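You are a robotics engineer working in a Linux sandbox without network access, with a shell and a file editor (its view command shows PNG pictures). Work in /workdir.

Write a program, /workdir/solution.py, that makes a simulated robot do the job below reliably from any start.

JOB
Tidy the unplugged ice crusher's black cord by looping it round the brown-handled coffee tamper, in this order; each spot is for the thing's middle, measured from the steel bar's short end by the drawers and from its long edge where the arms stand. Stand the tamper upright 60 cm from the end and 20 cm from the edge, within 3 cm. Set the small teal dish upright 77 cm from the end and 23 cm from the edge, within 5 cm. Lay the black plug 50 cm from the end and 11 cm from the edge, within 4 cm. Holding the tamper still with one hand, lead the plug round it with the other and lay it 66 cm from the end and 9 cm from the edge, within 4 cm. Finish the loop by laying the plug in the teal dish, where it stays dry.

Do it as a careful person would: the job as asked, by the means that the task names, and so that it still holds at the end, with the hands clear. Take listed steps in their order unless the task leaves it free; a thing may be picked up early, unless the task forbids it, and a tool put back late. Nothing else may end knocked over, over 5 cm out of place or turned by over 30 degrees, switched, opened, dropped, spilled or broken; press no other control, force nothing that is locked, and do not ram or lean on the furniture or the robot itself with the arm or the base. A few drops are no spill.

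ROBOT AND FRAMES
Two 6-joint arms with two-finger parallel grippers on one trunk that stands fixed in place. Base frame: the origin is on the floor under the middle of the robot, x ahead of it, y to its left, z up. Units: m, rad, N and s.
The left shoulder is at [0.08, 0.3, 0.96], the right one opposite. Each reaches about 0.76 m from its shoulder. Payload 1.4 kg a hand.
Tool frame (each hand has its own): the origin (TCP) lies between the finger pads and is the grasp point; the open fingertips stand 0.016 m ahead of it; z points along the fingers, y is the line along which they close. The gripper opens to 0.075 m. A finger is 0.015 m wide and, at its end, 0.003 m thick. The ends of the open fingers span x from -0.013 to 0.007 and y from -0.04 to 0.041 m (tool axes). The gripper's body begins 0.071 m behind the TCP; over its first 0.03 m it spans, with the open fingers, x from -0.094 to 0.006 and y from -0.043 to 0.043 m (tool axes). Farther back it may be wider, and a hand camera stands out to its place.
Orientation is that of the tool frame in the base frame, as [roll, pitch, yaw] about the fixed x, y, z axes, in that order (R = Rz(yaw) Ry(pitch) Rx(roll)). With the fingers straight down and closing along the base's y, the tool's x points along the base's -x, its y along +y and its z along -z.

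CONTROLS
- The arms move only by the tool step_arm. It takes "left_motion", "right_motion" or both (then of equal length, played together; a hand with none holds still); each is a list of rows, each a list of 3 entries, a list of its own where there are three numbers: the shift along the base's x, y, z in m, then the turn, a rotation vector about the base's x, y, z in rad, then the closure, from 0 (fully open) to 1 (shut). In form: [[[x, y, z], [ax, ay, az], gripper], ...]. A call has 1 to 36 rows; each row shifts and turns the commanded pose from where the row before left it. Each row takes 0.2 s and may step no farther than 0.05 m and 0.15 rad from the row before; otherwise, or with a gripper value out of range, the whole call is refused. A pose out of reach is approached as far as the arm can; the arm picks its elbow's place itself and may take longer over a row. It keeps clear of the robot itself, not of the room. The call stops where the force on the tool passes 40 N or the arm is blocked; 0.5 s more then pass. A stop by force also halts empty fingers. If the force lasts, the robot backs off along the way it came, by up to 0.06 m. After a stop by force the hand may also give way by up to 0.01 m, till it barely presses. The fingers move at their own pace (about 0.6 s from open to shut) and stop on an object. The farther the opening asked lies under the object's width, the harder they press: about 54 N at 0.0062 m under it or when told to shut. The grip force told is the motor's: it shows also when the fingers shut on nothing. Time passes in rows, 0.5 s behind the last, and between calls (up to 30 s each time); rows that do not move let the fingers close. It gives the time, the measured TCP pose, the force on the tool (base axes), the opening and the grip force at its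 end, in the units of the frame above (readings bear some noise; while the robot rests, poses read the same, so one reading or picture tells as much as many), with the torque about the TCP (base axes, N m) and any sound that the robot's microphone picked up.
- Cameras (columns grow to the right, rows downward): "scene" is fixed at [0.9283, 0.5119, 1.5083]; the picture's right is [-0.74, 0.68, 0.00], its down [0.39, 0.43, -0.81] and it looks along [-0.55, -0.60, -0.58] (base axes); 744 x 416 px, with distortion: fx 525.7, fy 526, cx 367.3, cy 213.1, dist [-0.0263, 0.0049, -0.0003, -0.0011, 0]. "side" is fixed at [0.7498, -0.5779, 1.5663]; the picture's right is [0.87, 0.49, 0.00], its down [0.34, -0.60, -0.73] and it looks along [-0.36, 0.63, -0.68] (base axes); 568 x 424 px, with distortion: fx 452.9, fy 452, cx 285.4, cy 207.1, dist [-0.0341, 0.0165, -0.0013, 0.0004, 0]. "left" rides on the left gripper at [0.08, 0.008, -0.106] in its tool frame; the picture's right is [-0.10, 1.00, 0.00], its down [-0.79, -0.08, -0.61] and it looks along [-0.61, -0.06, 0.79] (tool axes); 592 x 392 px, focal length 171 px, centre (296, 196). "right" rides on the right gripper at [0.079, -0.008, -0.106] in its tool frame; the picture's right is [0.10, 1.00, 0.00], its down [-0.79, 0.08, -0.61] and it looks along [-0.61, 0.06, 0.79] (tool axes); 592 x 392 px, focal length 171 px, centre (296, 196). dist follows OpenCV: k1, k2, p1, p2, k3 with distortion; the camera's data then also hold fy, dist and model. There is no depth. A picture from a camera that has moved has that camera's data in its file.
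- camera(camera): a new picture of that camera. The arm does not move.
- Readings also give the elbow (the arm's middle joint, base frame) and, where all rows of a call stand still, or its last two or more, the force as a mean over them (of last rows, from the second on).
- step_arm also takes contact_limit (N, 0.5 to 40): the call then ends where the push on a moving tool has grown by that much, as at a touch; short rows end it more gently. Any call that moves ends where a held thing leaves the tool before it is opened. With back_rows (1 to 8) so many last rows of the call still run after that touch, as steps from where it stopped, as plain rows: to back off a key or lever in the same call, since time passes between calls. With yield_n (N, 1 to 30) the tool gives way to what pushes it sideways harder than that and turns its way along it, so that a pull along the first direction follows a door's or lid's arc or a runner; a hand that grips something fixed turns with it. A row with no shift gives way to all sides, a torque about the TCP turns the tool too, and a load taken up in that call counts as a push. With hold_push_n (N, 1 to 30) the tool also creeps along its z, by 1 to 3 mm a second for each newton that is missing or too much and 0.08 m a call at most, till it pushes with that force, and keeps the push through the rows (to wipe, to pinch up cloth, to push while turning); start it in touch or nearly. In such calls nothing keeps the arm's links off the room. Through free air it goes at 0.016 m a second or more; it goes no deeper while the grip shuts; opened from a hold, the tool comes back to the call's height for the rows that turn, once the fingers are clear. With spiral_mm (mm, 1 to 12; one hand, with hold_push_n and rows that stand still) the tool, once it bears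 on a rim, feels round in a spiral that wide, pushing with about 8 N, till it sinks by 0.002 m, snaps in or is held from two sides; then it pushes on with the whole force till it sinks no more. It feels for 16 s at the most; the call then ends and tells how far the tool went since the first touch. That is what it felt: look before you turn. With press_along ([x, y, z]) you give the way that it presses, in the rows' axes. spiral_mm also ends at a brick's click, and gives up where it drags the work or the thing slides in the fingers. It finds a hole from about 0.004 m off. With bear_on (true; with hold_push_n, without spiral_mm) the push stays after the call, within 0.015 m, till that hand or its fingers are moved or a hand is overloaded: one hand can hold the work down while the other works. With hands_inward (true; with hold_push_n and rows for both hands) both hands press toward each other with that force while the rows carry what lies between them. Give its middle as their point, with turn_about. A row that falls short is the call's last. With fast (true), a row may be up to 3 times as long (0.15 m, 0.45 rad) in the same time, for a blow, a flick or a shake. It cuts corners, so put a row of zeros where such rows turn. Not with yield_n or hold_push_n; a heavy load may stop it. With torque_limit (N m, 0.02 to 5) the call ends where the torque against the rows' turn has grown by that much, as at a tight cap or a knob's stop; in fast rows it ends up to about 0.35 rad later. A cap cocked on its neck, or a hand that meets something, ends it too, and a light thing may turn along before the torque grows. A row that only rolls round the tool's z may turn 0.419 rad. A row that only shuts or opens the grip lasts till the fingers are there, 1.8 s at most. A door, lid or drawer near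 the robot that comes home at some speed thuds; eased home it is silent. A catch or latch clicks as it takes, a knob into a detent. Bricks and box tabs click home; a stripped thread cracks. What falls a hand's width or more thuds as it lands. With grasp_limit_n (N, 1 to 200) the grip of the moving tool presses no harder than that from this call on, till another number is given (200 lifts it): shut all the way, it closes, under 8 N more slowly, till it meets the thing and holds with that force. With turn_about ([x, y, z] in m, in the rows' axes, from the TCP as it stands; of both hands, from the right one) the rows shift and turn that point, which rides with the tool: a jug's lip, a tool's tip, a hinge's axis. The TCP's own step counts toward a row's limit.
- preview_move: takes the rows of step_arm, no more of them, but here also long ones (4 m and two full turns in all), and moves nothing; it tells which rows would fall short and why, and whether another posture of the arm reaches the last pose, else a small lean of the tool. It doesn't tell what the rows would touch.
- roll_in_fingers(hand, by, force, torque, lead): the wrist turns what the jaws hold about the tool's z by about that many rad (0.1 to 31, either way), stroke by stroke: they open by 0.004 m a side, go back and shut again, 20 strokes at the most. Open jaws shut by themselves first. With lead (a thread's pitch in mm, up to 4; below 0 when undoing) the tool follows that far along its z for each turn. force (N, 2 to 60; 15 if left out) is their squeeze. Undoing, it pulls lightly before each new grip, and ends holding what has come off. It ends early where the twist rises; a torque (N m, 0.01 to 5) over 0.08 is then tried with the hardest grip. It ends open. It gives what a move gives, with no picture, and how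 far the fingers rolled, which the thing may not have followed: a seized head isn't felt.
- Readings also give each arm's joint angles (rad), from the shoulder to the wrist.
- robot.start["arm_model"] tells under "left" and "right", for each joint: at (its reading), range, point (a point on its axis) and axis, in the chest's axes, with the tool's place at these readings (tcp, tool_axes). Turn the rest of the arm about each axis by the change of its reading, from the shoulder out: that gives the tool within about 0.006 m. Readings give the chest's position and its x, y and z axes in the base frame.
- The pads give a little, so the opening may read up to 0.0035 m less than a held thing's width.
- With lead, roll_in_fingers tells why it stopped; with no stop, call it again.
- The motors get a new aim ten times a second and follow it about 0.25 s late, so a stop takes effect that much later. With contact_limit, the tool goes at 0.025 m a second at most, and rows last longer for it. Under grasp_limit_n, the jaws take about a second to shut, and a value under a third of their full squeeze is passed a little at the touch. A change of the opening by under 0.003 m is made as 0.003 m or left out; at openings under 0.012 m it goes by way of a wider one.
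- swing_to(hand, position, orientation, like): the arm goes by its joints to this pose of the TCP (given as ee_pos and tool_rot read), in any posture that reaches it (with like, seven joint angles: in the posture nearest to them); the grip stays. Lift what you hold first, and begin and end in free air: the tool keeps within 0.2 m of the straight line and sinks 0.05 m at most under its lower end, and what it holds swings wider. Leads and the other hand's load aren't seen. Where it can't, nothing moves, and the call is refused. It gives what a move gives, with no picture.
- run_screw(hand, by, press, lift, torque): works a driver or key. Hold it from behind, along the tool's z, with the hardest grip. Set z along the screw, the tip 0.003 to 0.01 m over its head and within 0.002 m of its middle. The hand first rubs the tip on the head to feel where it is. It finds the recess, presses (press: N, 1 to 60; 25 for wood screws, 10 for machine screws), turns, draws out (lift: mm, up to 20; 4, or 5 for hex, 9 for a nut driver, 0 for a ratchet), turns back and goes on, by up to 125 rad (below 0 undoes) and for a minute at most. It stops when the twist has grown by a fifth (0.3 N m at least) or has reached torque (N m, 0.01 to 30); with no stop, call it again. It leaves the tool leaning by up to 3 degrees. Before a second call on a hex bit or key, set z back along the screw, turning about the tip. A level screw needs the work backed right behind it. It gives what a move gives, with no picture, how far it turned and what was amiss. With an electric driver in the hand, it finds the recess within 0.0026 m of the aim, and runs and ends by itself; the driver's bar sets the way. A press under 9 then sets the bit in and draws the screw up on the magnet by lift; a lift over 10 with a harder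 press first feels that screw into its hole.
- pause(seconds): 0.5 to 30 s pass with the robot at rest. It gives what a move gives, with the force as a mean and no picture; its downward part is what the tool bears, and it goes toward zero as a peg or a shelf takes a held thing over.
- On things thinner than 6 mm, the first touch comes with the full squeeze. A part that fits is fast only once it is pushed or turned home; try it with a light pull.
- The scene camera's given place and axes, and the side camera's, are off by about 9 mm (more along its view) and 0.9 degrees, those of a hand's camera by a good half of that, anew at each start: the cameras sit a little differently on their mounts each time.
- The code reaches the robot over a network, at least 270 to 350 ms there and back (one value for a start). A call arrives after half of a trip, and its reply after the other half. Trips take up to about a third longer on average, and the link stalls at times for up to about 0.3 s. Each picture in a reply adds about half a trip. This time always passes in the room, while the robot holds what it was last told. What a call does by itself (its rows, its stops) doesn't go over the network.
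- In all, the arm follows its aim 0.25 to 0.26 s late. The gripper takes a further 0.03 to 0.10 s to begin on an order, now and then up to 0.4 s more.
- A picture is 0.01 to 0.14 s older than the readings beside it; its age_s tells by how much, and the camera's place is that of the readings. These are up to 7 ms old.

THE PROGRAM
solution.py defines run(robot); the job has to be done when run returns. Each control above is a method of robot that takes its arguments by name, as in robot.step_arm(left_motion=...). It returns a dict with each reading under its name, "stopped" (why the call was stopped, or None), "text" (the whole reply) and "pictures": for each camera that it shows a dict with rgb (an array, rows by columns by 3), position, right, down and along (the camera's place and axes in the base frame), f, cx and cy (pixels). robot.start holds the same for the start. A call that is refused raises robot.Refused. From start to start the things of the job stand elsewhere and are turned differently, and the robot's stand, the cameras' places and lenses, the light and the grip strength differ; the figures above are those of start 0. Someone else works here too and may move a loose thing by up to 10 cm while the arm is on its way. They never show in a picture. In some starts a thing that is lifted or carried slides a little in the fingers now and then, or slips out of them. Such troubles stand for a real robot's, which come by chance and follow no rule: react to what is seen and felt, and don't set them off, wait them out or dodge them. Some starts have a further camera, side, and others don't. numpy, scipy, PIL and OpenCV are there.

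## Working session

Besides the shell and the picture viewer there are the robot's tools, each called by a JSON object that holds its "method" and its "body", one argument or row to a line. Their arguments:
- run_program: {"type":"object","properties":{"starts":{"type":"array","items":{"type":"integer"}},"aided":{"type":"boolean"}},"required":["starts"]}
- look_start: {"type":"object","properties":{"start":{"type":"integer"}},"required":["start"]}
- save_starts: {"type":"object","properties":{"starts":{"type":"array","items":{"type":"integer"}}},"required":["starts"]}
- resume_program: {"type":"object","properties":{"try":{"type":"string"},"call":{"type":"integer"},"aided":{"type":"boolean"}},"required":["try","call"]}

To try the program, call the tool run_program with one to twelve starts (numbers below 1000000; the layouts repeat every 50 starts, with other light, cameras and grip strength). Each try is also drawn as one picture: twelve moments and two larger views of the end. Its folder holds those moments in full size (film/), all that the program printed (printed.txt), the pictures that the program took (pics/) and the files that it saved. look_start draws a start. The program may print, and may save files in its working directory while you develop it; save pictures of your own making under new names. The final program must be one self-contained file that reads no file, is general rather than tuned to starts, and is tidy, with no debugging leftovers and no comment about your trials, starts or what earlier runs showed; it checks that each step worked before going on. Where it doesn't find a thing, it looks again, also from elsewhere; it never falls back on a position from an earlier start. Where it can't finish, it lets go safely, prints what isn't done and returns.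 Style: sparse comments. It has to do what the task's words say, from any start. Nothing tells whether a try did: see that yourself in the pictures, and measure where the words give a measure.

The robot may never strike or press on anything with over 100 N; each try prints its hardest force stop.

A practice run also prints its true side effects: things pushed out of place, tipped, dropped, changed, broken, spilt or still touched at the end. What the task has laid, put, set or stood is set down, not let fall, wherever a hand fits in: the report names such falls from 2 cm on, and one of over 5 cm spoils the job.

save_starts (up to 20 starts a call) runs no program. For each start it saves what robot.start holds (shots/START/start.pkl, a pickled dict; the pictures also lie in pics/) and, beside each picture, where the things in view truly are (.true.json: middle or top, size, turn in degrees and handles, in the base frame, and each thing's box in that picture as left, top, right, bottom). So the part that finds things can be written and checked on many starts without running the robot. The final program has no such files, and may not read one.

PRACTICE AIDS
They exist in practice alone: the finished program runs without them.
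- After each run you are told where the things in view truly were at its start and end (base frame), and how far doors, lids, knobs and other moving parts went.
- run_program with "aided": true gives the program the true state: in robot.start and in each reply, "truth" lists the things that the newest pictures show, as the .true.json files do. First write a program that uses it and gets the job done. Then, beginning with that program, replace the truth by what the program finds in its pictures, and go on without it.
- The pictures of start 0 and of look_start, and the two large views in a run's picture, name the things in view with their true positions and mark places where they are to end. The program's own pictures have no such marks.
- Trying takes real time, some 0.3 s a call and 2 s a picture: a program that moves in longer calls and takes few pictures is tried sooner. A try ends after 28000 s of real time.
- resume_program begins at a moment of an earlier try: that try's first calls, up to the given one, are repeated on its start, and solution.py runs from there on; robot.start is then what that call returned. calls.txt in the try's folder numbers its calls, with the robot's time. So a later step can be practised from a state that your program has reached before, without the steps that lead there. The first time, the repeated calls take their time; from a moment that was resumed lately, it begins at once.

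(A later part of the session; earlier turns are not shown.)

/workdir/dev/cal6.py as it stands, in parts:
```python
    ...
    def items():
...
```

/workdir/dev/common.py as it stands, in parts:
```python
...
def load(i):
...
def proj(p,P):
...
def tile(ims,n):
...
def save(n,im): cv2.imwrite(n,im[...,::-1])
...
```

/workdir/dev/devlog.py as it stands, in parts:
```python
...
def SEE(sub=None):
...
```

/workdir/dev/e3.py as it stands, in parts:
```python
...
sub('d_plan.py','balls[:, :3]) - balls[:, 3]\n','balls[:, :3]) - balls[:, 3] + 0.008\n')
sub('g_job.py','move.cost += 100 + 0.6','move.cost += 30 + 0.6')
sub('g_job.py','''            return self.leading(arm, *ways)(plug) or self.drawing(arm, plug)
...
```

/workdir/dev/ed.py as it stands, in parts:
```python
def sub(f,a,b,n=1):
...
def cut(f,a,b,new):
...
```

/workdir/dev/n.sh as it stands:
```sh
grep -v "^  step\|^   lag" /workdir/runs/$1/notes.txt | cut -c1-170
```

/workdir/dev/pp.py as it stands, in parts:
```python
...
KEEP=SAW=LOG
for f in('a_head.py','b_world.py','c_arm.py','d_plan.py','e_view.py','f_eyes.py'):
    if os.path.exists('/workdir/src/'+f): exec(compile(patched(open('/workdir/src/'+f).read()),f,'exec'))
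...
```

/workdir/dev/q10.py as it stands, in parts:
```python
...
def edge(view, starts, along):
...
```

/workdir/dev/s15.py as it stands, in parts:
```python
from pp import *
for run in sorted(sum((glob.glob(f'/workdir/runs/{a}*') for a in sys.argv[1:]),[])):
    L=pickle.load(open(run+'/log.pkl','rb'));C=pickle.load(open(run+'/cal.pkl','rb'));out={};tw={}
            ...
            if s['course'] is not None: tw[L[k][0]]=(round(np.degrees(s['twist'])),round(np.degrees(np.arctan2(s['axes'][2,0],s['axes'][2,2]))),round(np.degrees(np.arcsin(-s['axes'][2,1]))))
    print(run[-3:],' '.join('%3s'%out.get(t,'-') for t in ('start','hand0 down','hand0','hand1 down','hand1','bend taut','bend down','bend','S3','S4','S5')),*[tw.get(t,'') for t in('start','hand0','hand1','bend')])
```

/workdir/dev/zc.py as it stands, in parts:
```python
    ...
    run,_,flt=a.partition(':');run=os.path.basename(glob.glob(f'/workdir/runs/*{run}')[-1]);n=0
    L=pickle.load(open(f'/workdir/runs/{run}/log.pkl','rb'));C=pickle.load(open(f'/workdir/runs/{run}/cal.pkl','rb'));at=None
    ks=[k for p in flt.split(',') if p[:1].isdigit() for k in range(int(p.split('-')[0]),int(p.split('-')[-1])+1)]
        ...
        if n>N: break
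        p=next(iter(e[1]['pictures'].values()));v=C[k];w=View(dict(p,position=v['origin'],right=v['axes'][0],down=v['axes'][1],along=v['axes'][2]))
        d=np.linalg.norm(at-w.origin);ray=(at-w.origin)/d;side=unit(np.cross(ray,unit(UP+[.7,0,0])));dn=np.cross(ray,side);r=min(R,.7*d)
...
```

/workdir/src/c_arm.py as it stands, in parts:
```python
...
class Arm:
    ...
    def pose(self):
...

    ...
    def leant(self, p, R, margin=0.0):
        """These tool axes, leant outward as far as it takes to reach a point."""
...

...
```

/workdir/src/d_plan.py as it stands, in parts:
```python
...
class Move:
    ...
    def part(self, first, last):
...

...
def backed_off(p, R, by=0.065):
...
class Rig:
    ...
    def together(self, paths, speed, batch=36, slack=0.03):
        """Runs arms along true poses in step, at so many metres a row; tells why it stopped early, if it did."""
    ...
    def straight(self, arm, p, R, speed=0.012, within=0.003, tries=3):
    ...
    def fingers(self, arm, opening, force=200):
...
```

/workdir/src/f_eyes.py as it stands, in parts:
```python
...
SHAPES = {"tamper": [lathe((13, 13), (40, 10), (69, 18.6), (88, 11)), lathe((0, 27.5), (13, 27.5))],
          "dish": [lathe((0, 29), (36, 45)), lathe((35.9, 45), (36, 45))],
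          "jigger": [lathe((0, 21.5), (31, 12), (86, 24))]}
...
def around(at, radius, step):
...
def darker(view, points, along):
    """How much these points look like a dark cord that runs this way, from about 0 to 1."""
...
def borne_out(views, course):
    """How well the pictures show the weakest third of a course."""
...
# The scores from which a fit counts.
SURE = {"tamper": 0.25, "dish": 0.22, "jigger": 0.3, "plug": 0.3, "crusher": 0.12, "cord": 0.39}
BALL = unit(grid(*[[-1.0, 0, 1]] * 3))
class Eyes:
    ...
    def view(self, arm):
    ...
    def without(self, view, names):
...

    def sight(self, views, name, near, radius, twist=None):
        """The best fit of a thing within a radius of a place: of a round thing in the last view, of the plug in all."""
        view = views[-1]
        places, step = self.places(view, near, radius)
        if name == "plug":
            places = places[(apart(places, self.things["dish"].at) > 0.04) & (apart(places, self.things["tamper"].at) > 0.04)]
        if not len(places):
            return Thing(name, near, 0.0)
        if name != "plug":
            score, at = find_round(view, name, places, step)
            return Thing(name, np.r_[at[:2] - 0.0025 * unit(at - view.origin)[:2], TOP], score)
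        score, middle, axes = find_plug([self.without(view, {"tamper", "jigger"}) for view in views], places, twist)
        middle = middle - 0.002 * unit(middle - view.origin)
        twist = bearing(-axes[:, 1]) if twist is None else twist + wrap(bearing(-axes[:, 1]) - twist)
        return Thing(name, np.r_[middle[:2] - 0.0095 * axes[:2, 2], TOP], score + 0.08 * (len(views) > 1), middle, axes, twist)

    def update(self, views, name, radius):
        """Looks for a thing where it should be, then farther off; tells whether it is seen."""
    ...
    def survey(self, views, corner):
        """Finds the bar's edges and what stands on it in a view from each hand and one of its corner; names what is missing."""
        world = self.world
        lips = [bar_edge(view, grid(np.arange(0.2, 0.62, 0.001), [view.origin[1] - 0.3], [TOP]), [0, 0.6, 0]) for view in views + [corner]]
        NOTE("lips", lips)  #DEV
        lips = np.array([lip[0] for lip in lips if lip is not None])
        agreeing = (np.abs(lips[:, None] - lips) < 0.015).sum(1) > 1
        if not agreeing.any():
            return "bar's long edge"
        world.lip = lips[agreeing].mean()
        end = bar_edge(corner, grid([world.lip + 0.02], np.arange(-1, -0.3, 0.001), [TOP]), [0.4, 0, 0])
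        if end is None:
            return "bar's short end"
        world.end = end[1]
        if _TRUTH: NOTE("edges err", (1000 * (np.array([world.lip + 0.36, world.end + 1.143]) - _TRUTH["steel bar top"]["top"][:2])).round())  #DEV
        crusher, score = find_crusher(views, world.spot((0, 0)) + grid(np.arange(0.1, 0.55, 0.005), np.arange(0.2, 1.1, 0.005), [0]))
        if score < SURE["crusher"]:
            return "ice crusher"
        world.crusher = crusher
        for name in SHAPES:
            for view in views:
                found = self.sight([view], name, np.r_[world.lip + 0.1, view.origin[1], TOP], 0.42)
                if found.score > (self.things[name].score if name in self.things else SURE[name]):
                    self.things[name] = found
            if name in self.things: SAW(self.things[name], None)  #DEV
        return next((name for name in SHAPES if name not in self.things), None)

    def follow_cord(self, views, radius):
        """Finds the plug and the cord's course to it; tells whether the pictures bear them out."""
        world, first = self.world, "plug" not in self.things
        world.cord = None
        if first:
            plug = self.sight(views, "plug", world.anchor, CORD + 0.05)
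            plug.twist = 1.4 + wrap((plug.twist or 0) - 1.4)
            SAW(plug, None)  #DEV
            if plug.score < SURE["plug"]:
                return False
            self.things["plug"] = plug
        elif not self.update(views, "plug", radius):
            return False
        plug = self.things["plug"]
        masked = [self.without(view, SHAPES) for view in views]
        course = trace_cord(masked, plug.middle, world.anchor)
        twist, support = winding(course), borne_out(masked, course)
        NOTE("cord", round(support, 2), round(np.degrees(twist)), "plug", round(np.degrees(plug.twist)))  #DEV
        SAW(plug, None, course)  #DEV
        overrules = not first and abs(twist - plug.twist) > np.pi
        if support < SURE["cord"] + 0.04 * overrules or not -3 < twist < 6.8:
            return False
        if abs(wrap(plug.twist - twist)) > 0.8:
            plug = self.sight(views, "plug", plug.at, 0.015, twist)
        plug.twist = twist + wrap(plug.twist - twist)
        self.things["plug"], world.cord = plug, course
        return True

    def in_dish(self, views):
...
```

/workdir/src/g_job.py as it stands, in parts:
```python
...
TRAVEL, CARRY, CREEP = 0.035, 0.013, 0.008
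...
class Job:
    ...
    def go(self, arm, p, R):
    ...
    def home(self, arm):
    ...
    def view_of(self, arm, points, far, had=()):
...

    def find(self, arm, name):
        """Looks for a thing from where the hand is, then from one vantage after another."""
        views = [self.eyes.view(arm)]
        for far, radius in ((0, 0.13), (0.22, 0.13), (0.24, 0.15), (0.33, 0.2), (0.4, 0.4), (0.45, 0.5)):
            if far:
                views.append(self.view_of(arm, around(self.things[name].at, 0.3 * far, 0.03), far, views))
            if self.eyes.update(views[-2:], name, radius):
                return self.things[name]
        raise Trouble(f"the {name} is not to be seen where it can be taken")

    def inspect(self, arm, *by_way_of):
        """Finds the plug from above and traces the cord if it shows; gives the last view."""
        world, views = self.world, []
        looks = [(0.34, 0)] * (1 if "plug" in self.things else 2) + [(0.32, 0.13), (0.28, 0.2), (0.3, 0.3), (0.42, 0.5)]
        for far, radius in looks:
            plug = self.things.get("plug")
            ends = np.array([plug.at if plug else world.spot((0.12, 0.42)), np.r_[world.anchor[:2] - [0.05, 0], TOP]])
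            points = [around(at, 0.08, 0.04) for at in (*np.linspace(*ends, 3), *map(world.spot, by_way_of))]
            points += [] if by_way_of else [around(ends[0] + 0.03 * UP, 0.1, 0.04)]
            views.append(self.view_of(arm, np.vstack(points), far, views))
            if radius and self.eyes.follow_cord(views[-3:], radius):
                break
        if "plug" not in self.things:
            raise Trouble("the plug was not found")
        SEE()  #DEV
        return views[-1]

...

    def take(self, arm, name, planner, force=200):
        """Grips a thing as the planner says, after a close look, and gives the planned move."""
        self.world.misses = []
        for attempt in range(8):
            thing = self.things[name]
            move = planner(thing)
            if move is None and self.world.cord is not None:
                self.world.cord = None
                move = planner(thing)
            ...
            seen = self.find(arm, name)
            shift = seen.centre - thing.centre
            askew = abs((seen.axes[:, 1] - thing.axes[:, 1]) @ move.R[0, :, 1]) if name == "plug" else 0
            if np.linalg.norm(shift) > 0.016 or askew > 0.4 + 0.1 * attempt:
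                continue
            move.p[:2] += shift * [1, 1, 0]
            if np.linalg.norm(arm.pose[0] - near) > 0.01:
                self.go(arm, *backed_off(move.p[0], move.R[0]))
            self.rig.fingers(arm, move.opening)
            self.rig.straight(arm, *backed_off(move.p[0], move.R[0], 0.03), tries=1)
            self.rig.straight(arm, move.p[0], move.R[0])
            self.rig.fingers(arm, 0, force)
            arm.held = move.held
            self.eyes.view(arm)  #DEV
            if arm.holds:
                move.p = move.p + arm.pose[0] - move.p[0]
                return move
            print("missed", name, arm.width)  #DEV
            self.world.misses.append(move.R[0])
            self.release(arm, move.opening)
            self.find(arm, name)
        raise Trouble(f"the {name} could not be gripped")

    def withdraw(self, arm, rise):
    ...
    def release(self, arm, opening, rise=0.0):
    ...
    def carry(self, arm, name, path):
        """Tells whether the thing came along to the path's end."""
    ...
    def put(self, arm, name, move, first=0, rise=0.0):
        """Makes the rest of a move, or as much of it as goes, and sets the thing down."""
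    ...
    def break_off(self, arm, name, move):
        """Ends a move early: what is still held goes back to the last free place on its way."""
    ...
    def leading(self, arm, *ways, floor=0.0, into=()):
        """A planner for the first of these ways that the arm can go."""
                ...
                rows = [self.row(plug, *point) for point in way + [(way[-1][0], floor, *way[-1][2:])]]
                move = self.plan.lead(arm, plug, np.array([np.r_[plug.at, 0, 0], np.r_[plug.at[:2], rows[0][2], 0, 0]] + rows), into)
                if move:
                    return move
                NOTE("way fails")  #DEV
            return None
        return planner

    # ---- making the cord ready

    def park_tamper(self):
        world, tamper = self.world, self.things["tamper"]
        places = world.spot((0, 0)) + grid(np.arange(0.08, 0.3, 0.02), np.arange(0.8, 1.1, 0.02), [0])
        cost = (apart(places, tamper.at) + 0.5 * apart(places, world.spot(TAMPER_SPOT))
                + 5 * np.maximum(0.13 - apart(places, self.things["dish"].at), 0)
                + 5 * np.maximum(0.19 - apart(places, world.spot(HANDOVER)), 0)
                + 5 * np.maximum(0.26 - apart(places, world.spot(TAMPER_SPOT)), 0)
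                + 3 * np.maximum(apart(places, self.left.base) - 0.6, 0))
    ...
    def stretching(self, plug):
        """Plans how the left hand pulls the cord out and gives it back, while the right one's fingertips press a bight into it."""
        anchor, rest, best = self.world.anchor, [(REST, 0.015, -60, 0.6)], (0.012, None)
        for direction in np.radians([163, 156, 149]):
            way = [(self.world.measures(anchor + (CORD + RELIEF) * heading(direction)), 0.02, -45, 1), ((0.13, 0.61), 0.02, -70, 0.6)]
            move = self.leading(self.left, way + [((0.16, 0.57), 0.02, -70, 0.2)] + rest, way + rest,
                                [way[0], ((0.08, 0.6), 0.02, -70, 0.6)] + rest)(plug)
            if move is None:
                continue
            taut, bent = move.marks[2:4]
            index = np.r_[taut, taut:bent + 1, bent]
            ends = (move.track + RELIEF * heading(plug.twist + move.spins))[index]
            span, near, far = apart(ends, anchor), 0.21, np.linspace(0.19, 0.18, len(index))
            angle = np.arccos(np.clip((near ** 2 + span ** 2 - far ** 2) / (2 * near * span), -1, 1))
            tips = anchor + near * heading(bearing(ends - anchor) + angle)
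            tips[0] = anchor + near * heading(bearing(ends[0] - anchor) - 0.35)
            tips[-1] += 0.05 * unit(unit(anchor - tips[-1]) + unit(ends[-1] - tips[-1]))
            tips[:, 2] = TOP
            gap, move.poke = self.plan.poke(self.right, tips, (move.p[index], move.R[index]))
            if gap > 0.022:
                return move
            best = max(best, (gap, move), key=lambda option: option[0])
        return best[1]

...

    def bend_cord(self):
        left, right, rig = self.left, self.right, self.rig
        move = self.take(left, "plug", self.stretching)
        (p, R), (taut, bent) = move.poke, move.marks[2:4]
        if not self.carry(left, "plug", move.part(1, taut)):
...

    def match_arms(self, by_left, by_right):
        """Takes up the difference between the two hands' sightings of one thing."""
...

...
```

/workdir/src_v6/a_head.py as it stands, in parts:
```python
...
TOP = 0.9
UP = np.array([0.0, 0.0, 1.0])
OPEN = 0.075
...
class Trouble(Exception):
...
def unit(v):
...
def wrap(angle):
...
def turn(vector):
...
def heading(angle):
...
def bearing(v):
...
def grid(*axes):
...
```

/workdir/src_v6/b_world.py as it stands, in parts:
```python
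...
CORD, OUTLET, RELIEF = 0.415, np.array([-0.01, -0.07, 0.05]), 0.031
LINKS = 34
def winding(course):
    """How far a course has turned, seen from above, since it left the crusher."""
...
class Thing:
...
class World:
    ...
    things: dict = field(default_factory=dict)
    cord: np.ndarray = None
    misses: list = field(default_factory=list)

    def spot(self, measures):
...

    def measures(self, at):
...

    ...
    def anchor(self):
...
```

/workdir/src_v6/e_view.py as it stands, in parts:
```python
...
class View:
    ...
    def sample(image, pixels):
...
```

View /workdir/view/m.png

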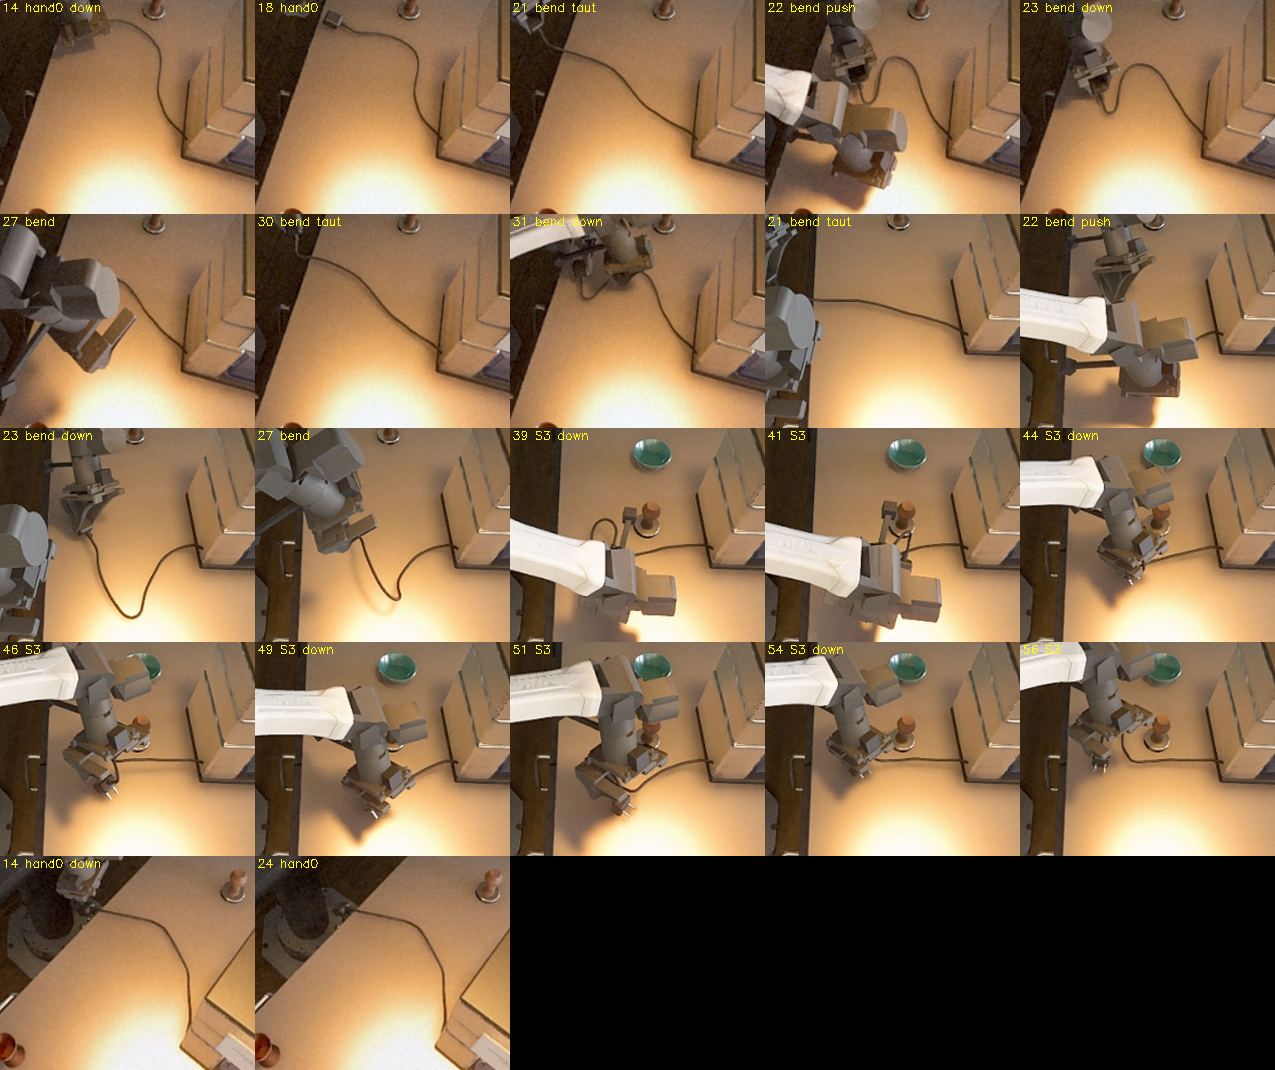

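```bash
cd /workdir/dev && export OMP_NUM_THREADS=1; sh n.sh 034_start234 | sed -n '/== bend/,/== tamper/p' | grep "^cord\|^wrap\|^saw"; grep -h "^cord" ../runs/03[124]_*/notes.txt | awk '{d=$3-$5; if (d<0) d=-d; if (d>150) print}' | tr '\n' ';'; S=420 python3 zc.py 034_start234:25-26 034_start236:15-18; cp ../view/m.png ../view/m1.png; cat > s18.py <<'E'
# top view of the scene picture at "bend taut", with the fingertip's start
from pp import *
ims=[]
for a in sys.argv[1:]:
    run=glob.glob(f'/workdir/runs/{a}')[-1];L=pickle.load(open(run+'/log.pkl','rb'));c=[t['top'] for e in L for t in e[1].get('truth') or [] if t['name']=='steel bar top'][0];o=np.array([c[0]-.375,c[1]-1.143,TOP])
    e=[e for e in L if e[0]=='bend taut'][0];p=e[1]['pictures']['scene'];P=o+grid(np.linspace(.36,-.12,240),np.linspace(.85,.43,210),[.015])
    im=View.sample(p['rgb'],np.array(proj(p,P),float).reshape(240,210,2)).copy();ls=open(run+'/notes.txt').read().split('\nover')[0].split('\n')[-1]
    q=np.array(eval(ls[ls.index('['):ls.index(']')+1]))-o;cv2.circle(im,(int((.85-q[1])*500),int((.36-q[0])*500)),3,(0,255,0),-1);cv2.putText(im,run[-3:],(2,11),0,.4,(255,255,0),1);ims.append(im)
save('/workdir/view/m.png',tile(ims,6))
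E
python3 s18.py 034_start23{1,2,3,4,5,7,8} 032_start2{23,24,26,28,30}
```

```text
saw 19 plug 0.5 [ 65 748] was [ 71 760] -50 err [ 3. -2.]
saw 24 plug 0.48 [ 93 577] was [ 90 580] -54 err [ 9. -4.]
saw 26 plug 0.51 [ 88 582] was [ 93 577] -49 err [3. 1.]
cord 0.5 292 plug -49
saw 26 plug 0.51 [ 88 582] was None -49 err [3. 1.]
wrap 136.0 0.084
cord 0.74 188 plug -170;cord 0.51 140 plug -43;cord 0.54 340 plug -17;cord 0.47 132 plug -52;cord 0.44 -516 plug -67;cord 0.5 292 plug -49;cord 0.31 -500 plug -15;cord 0.16 412 plug -2;cord 0.11 340 plug 56;
```

View /workdir/view/m1.png

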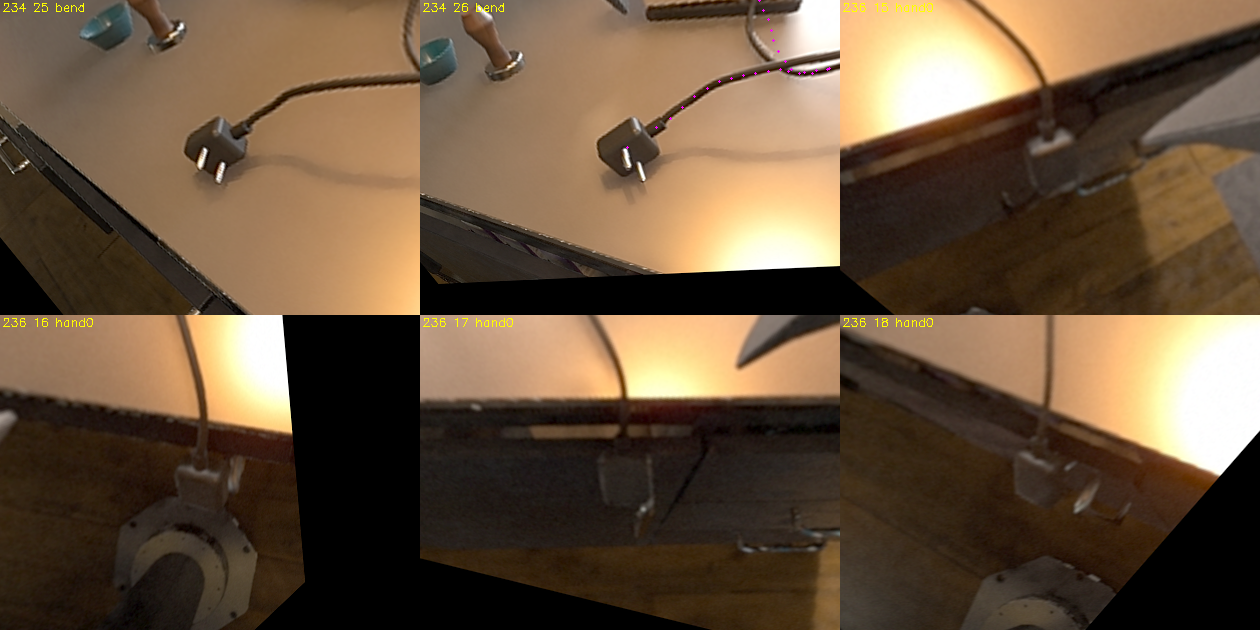

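View /workdir/view/m.png

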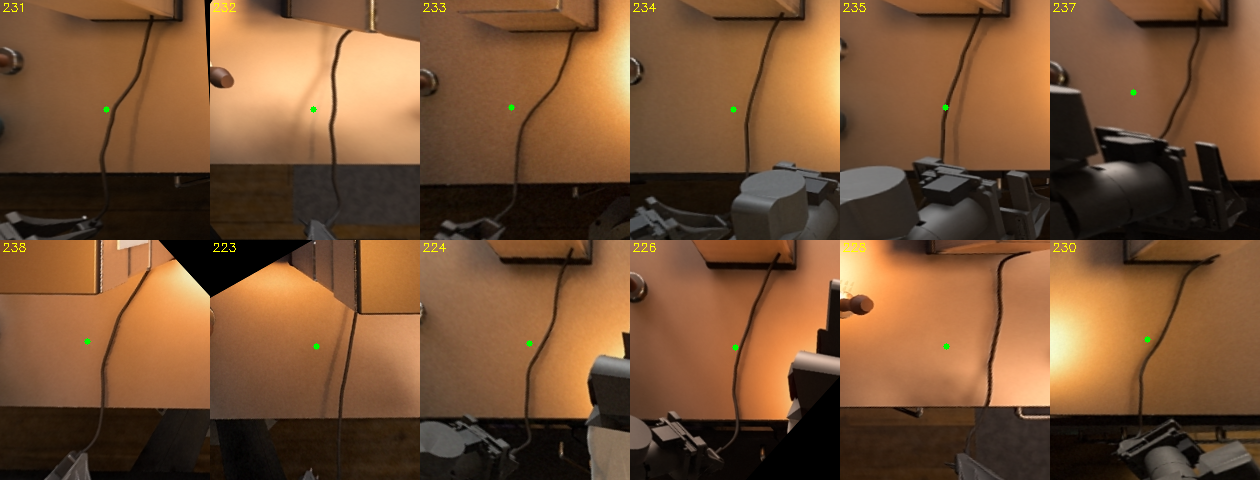

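```bash
cd /workdir/dev && export OMP_NUM_THREADS=1; python3 - <<'E'
from ed import *
sub('b_world.py','''    cord: np.ndarray = None
    misses''','''    cord: np.ndarray = None
    straightened: bool = False
    misses''')
f='f_eyes.py'
sub(f,'''        twist = bearing(-axes[:, 1]) if twist is None else twist + wrap(bearing(-axes[:, 1]) - twist)
''','''        twist = self.branch(bearing(-axes[:, 1]), twist)
''')
sub(f,'''    def sight(self, views''','''    def branch(self, twist, near):
        """A twist near the expected one; a cord that has been pulled straight holds no full turn."""
        near = -1.2 if self.world.straightened else 1.4 if near is None else near
        return near + wrap(twist - near)

    def sight(self, views''')
sub(f,'''            plug.twist = 1.4 + wrap((plug.twist or 0) - 1.4)
''','')
sub(f,'''        twist, support = winding(course), borne_out(masked, course)
''','''        twist, support = self.branch(winding(course), winding(course)), borne_out(masked, course)
''')
sub(f,'''        plug.twist = twist + wrap(plug.twist - twist)
        self.things["plug"], world.cord = plug, course
        return True
''','''        plug.twist = self.branch(plug.twist, twist)
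        self.things["plug"], world.cord = plug, course
        return True

    def overhanging(self, views):
        """The cord's course, made straight, if it runs out over the bar's edge."""
        world, views = self.world, [self.without(view, SHAPES) for view in views]
        crossings = grid([world.lip], world.anchor[1] + np.arange(-0.3, 0.3, 0.002), [TOP + 0.0035])
        ways = heading(np.radians(np.arange(-48, 49, 4)))[:, None]
        points = crossings[:, None, None] + np.linspace(0.008, 0.08, 12)[:, None] * ways
        seen = np.array([darker(view, points, ways) for view in views])
        fits = np.minimum(seen[..., :4].mean(-1), seen.mean(-1))
        agreed = ndimage.maximum_filter1d(fits, 5, axis=1).min(0)
        i, j = np.unravel_index((agreed + 0.1 * fits[-1]).argmax(), agreed.shape)
        NOTE("overhang", agreed[i, j], world.measures(crossings[i]))  #DEV
        if agreed[i, j] < SURE["overhang"]:
            return None
        corners = np.array([world.anchor, points[i, j, -1], crossings[i] - CORD * ways[j, 0]])
        lengths = np.r_[0, np.cumsum(np.linalg.norm(np.diff(corners, axis=0), axis=1))]
        return np.stack([np.interp(np.arange(LINKS + 2) * CORD / LINKS, lengths, column) for column in corners.T], 1)
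''')
sub(f,'''"cord": 0.39}''','''"cord": 0.39, "overhang": 0.5}''')
f='g_job.py'
cut(f,'    def find(self','    def inspect(','''    def find(self, arm, name):
        """Looks for a thing from where the hand is, then from one vantage after another."""
        views = [self.eyes.view(arm)]
        for far, radius in ((0, 0.06), (0.22, 0.13), (0.24, 0.15), (0.33, 0.2), (0.4, 0.4), (0.45, 0.5)):
            if far:
                views.append(self.view_of(arm, around(self.things[name].at, 0.3 * far, 0.03), far, views))
                if name == "plug" and self.haul_in(arm, views[-2:]):
                    views = [self.eyes.view(arm)]
                    continue
            if self.eyes.update(views[-2:], name, radius):
                return self.things[name]
        raise Trouble(f"the {name} is not to be seen where it can be taken")

''')
sub(f,'''            self.rig.fingers(arm, move.opening)
            self.rig.straight(arm, *backed_off(move.p[0], move.R[0], 0.03), tries=1)
            self.rig.straight(arm, move.p[0], move.R[0])
            self.rig.fingers(arm, 0, force)
            arm.held = move.held
            self.eyes.view(arm)  #DEV
            if arm.holds:
                move.p = move.p + arm.pose[0] - move.p[0]
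                return move
            print("missed", name, arm.width)  #DEV
            self.world.misses.append(move.R[0])
            self.release(arm, move.opening)
            self.find(arm, name)
''','''            if self.grip(arm, move, force):
                return move
            self.world.misses.append(move.R[0])
            self.find(arm, name)
''')
sub(f,'''    def take(self, arm''','''    def grip(self, arm, move, force=200):
        """Closes in on a move's first pose; backs off again if the fingers shut on nothing."""
        self.rig.fingers(arm, move.opening)
        self.rig.straight(arm, *backed_off(move.p[0], move.R[0], 0.03), tries=1)
        self.rig.straight(arm, move.p[0], move.R[0])
        self.rig.fingers(arm, 0, force)
        arm.held = move.held
        self.eyes.view(arm)  #DEV
        if not arm.holds:
            print("missed", _TAG[0], arm.width)  #DEV
            self.release(arm, move.opening)
            return False
        move.p = move.p + arm.pose[0] - move.p[0]
        return True

    def take(self, arm''')
sub(f,'''    # ---- making the cord ready
''','''    def haul_in(self, arm, views):
        """If the plug hangs over the bar's edge, lifts it back by its cord; tells whether it hung there."""
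        world, cord = self.world, self.eyes.overhanging(views)
        if cord is None:
            return False
        bite = int(np.argmax(cord[:, 0] < world.lip + 0.05))
        at = np.r_[cord[bite, :2] + 0.07 * unit(cord[bite + 1] - cord[bite])[:2], TOP]
        tail = Thing("cord", at, middle=cord[bite], twist=winding(cord[:bite + 1]), bite=bite)
        along = np.clip(world.measures(at)[1], 0.55, 0.68)
        world.cord, world.misses, self.things["plug"] = cord, [], Thing("plug", at, twist=tail.twist)
        move = self.leading(arm, *([((depth, along), 0.14, -60, 0.3)] for depth in (0.13, 0.09)), floor=0.03)(tail)
        print("haul", arm.side, move and move.cost)  #DEV
        if move:
            move.p[0, 2] -= 0.007
            self.go(arm, *backed_off(move.p[0], move.R[0]))
            if self.grip(arm, move):
                self.put(arm, "plug", move)
        world.cord = None
        return True

    # ---- making the cord ready
''')
sub(f,'''            index = np.r_[taut, taut:bent + 1, bent]
''','''            index = np.r_[taut, taut, taut:bent + 1, bent]
''')
sub(f,'''            tips[0] = anchor + near * heading(bearing(ends[0] - anchor) - 0.35)
''','''            tips[:2] = anchor + near * heading(bearing(ends[0] - anchor) - 0.35)
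''')
sub(f,'''            tips[:, 2] = TOP
''','''            tips[:, 2] = TOP + 0.07 * (np.arange(len(tips)) == 0)
''')
cut(f,'    def bend_cord(self','    def match_arms','''    def press_bight(self, move):
        """Sets the right hand's shut fingertips on the bar beyond the taut cord, and draws them across as the left gives way."""
        left, right, rig = self.left, self.right, self.rig
        p, R = move.poke
        aim = p[1] - 0.014 * UP
        rig.straight(right, p[1] + 0.025 * UP, R[1], tries=1)
        rig.straight(right, aim, R[1], CREEP, tries=1)
        NOTE("over", right.pose[0][2] - aim[2])  #DEV
        rig.straight(right, right.pose[0] + max(right.pose[0][2] - aim[2] - 0.007, 0) * UP, R[1], CREEP, tries=1)
        p[:, 2] += right.pose[0][2] - p[1, 2]
        stopped = rig.together({right: (p[2:-1], R[2:-1]), left: move.part(*move.marks[2:4])}, 0.011)
        NOTE("lag", right.pose[0] - p[-2], left.pose[0] - move.p[move.marks[3]], stopped)  #DEV
        SEE("push")  #DEV
        loose = right.pose[0] + p[-1] - p[-2] + 0.012 * UP
        rig.straight(right, loose, right.leant(loose + 0.04 * UP, R[-1], 0.012), within=0.025, tries=2)
        self.withdraw(right, 0.04)

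    def bend_cord(self):
        left, right, rig = self.left, self.right, self.rig
        move = self.take(left, "plug", self.stretching)
        reached = move.marks[2]
        move.p[reached] += 0.015 * unit((move.track[reached] - self.world.anchor) * [1, 1, 0])
        if not self.carry(left, "plug", move.part(1, reached)):
            self.break_off(left, "plug", move)
            return
        SEE("taut")  #DEV
        self.world.straightened = True
        plug = self.things.pop("plug")
        try:
            rig.fingers(right, 0, 10)
            with suppress(Trouble):
                self.go(right, *(poses[0] for poses in move.poke))
                self.press_bight(move)
                reached = move.marks[3]
            self.home(right)
            rig.fingers(right, OPEN)
        finally:
            self.things["plug"] = plug
            self.put(left, "plug", move, reached)

''')
E
cat > s19.py <<'E'
# overhang scores on logged views
from pp import *
log=[]
def NOTE(*a): log.append(a)
out=[]
for run in sorted(glob.glob('/workdir/runs/03[124]_*')):
    L=pickle.load(open(run+'/log.pkl','rb'));C=pickle.load(open(run+'/cal.pkl','rb'));c=[t['top'] for e in L for t in e[1].get('truth') or [] if t['name']=='steel bar top'][0]
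    e=Eyes.__new__(Eyes);e.world=w_=World(c[0]-.36,c[1]-1.143);w_.crusher=w_.spot((.335,.593));e.things={};prev=None;sc=[]
    for k in sorted(C):
        if k<4: continue
        cam,p=next(iter(L[k][1]['pictures'].items()));v=C[k];w=View(dict(p,position=v['origin'],right=v['axes'][0],down=v['axes'][1],along=v['axes'][2]));w.clear=np.unpackbits(v['clear']).reshape(392,592).astype(np.float32)
        if prev and prev[0]==cam and k-prev[2]==1 and np.linalg.norm(prev[1].origin-w.origin)>.09: e.overhanging([prev[1],w]);sc.append((round(float(log[-1][1]),2),k,L[k][0]))
        prev=cam,w,k
    print(run[-3:],sorted(sc)[::-1][:3 if run[-3:]!='236' else 9])
E
python3 s19.py
```

```text
Traceback (most recent call last):
  File "/workdir/dev/s19.py", line 12, in <module>
    if prev and prev[0]==cam and k-prev[2]==1 and np.linalg.norm(prev[1].origin-w.origin)>.09: e.overhanging([prev[1],w]);sc.append((round(float(log[-1][1]),2),k,L[k][0]))
                                                                                                                                                 ~~~^^^^
IndexError: list index out of range
```

```bash
cd /workdir; ls; wc -l src/*.py; cat build.sh; cat dev/s19.py
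```

```text
build.sh
dev
notes.txt
pics
runs
shots
solution.py
src
src_v1
src_v2
src_v3
src_v4
src_v5
src_v6
start0
summ.py
view
   77 src/a_head.py
  102 src/b_world.py
  120 src/c_arm.py
  435 src/d_plan.py
  160 src/e_view.py
  454 src/f_eyes.py
  554 src/g_job.py
 1902 total
cat src/a_head.py dev/devlog.py src/b_world.py src/c_arm.py src/d_plan.py src/e_view.py src/f_eyes.py src/g_job.py dev/devtail.py > solution.py
# overhang scores on logged views
from pp import *
log=[]
def NOTE(*a): log.append(a)
out=[]
for run in sorted(glob.glob('/workdir/runs/03[124]_*')):
    L=pickle.load(open(run+'/log.pkl','rb'));C=pickle.load(open(run+'/cal.pkl','rb'));c=[t['top'] for e in L for t in e[1].get('truth') or [] if t['name']=='steel bar top'][0]
    e=Eyes.__new__(Eyes);e.world=w_=World(c[0]-.36,c[1]-1.143);w_.crusher=w_.spot((.335,.593));e.things={};prev=None;sc=[]
    for k in sorted(C):
        if k<4: continue
        cam,p=next(iter(L[k][1]['pictures'].items()));v=C[k];w=View(dict(p,position=v['origin'],right=v['axes'][0],down=v['axes'][1],along=v['axes'][2]));w.clear=np.unpackbits(v['clear']).reshape(392,592).astype(np.float32)
        if prev and prev[0]==cam and k-prev[2]==1 and np.linalg.norm(prev[1].origin-w.origin)>.09: e.overhanging([prev[1],w]);sc.append((round(float(log[-1][1]),2),k,L[k][0]))
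        prev=cam,w,k
    print(run[-3:],sorted(sc)[::-1][:3 if run[-3:]!='236' else 9])
```

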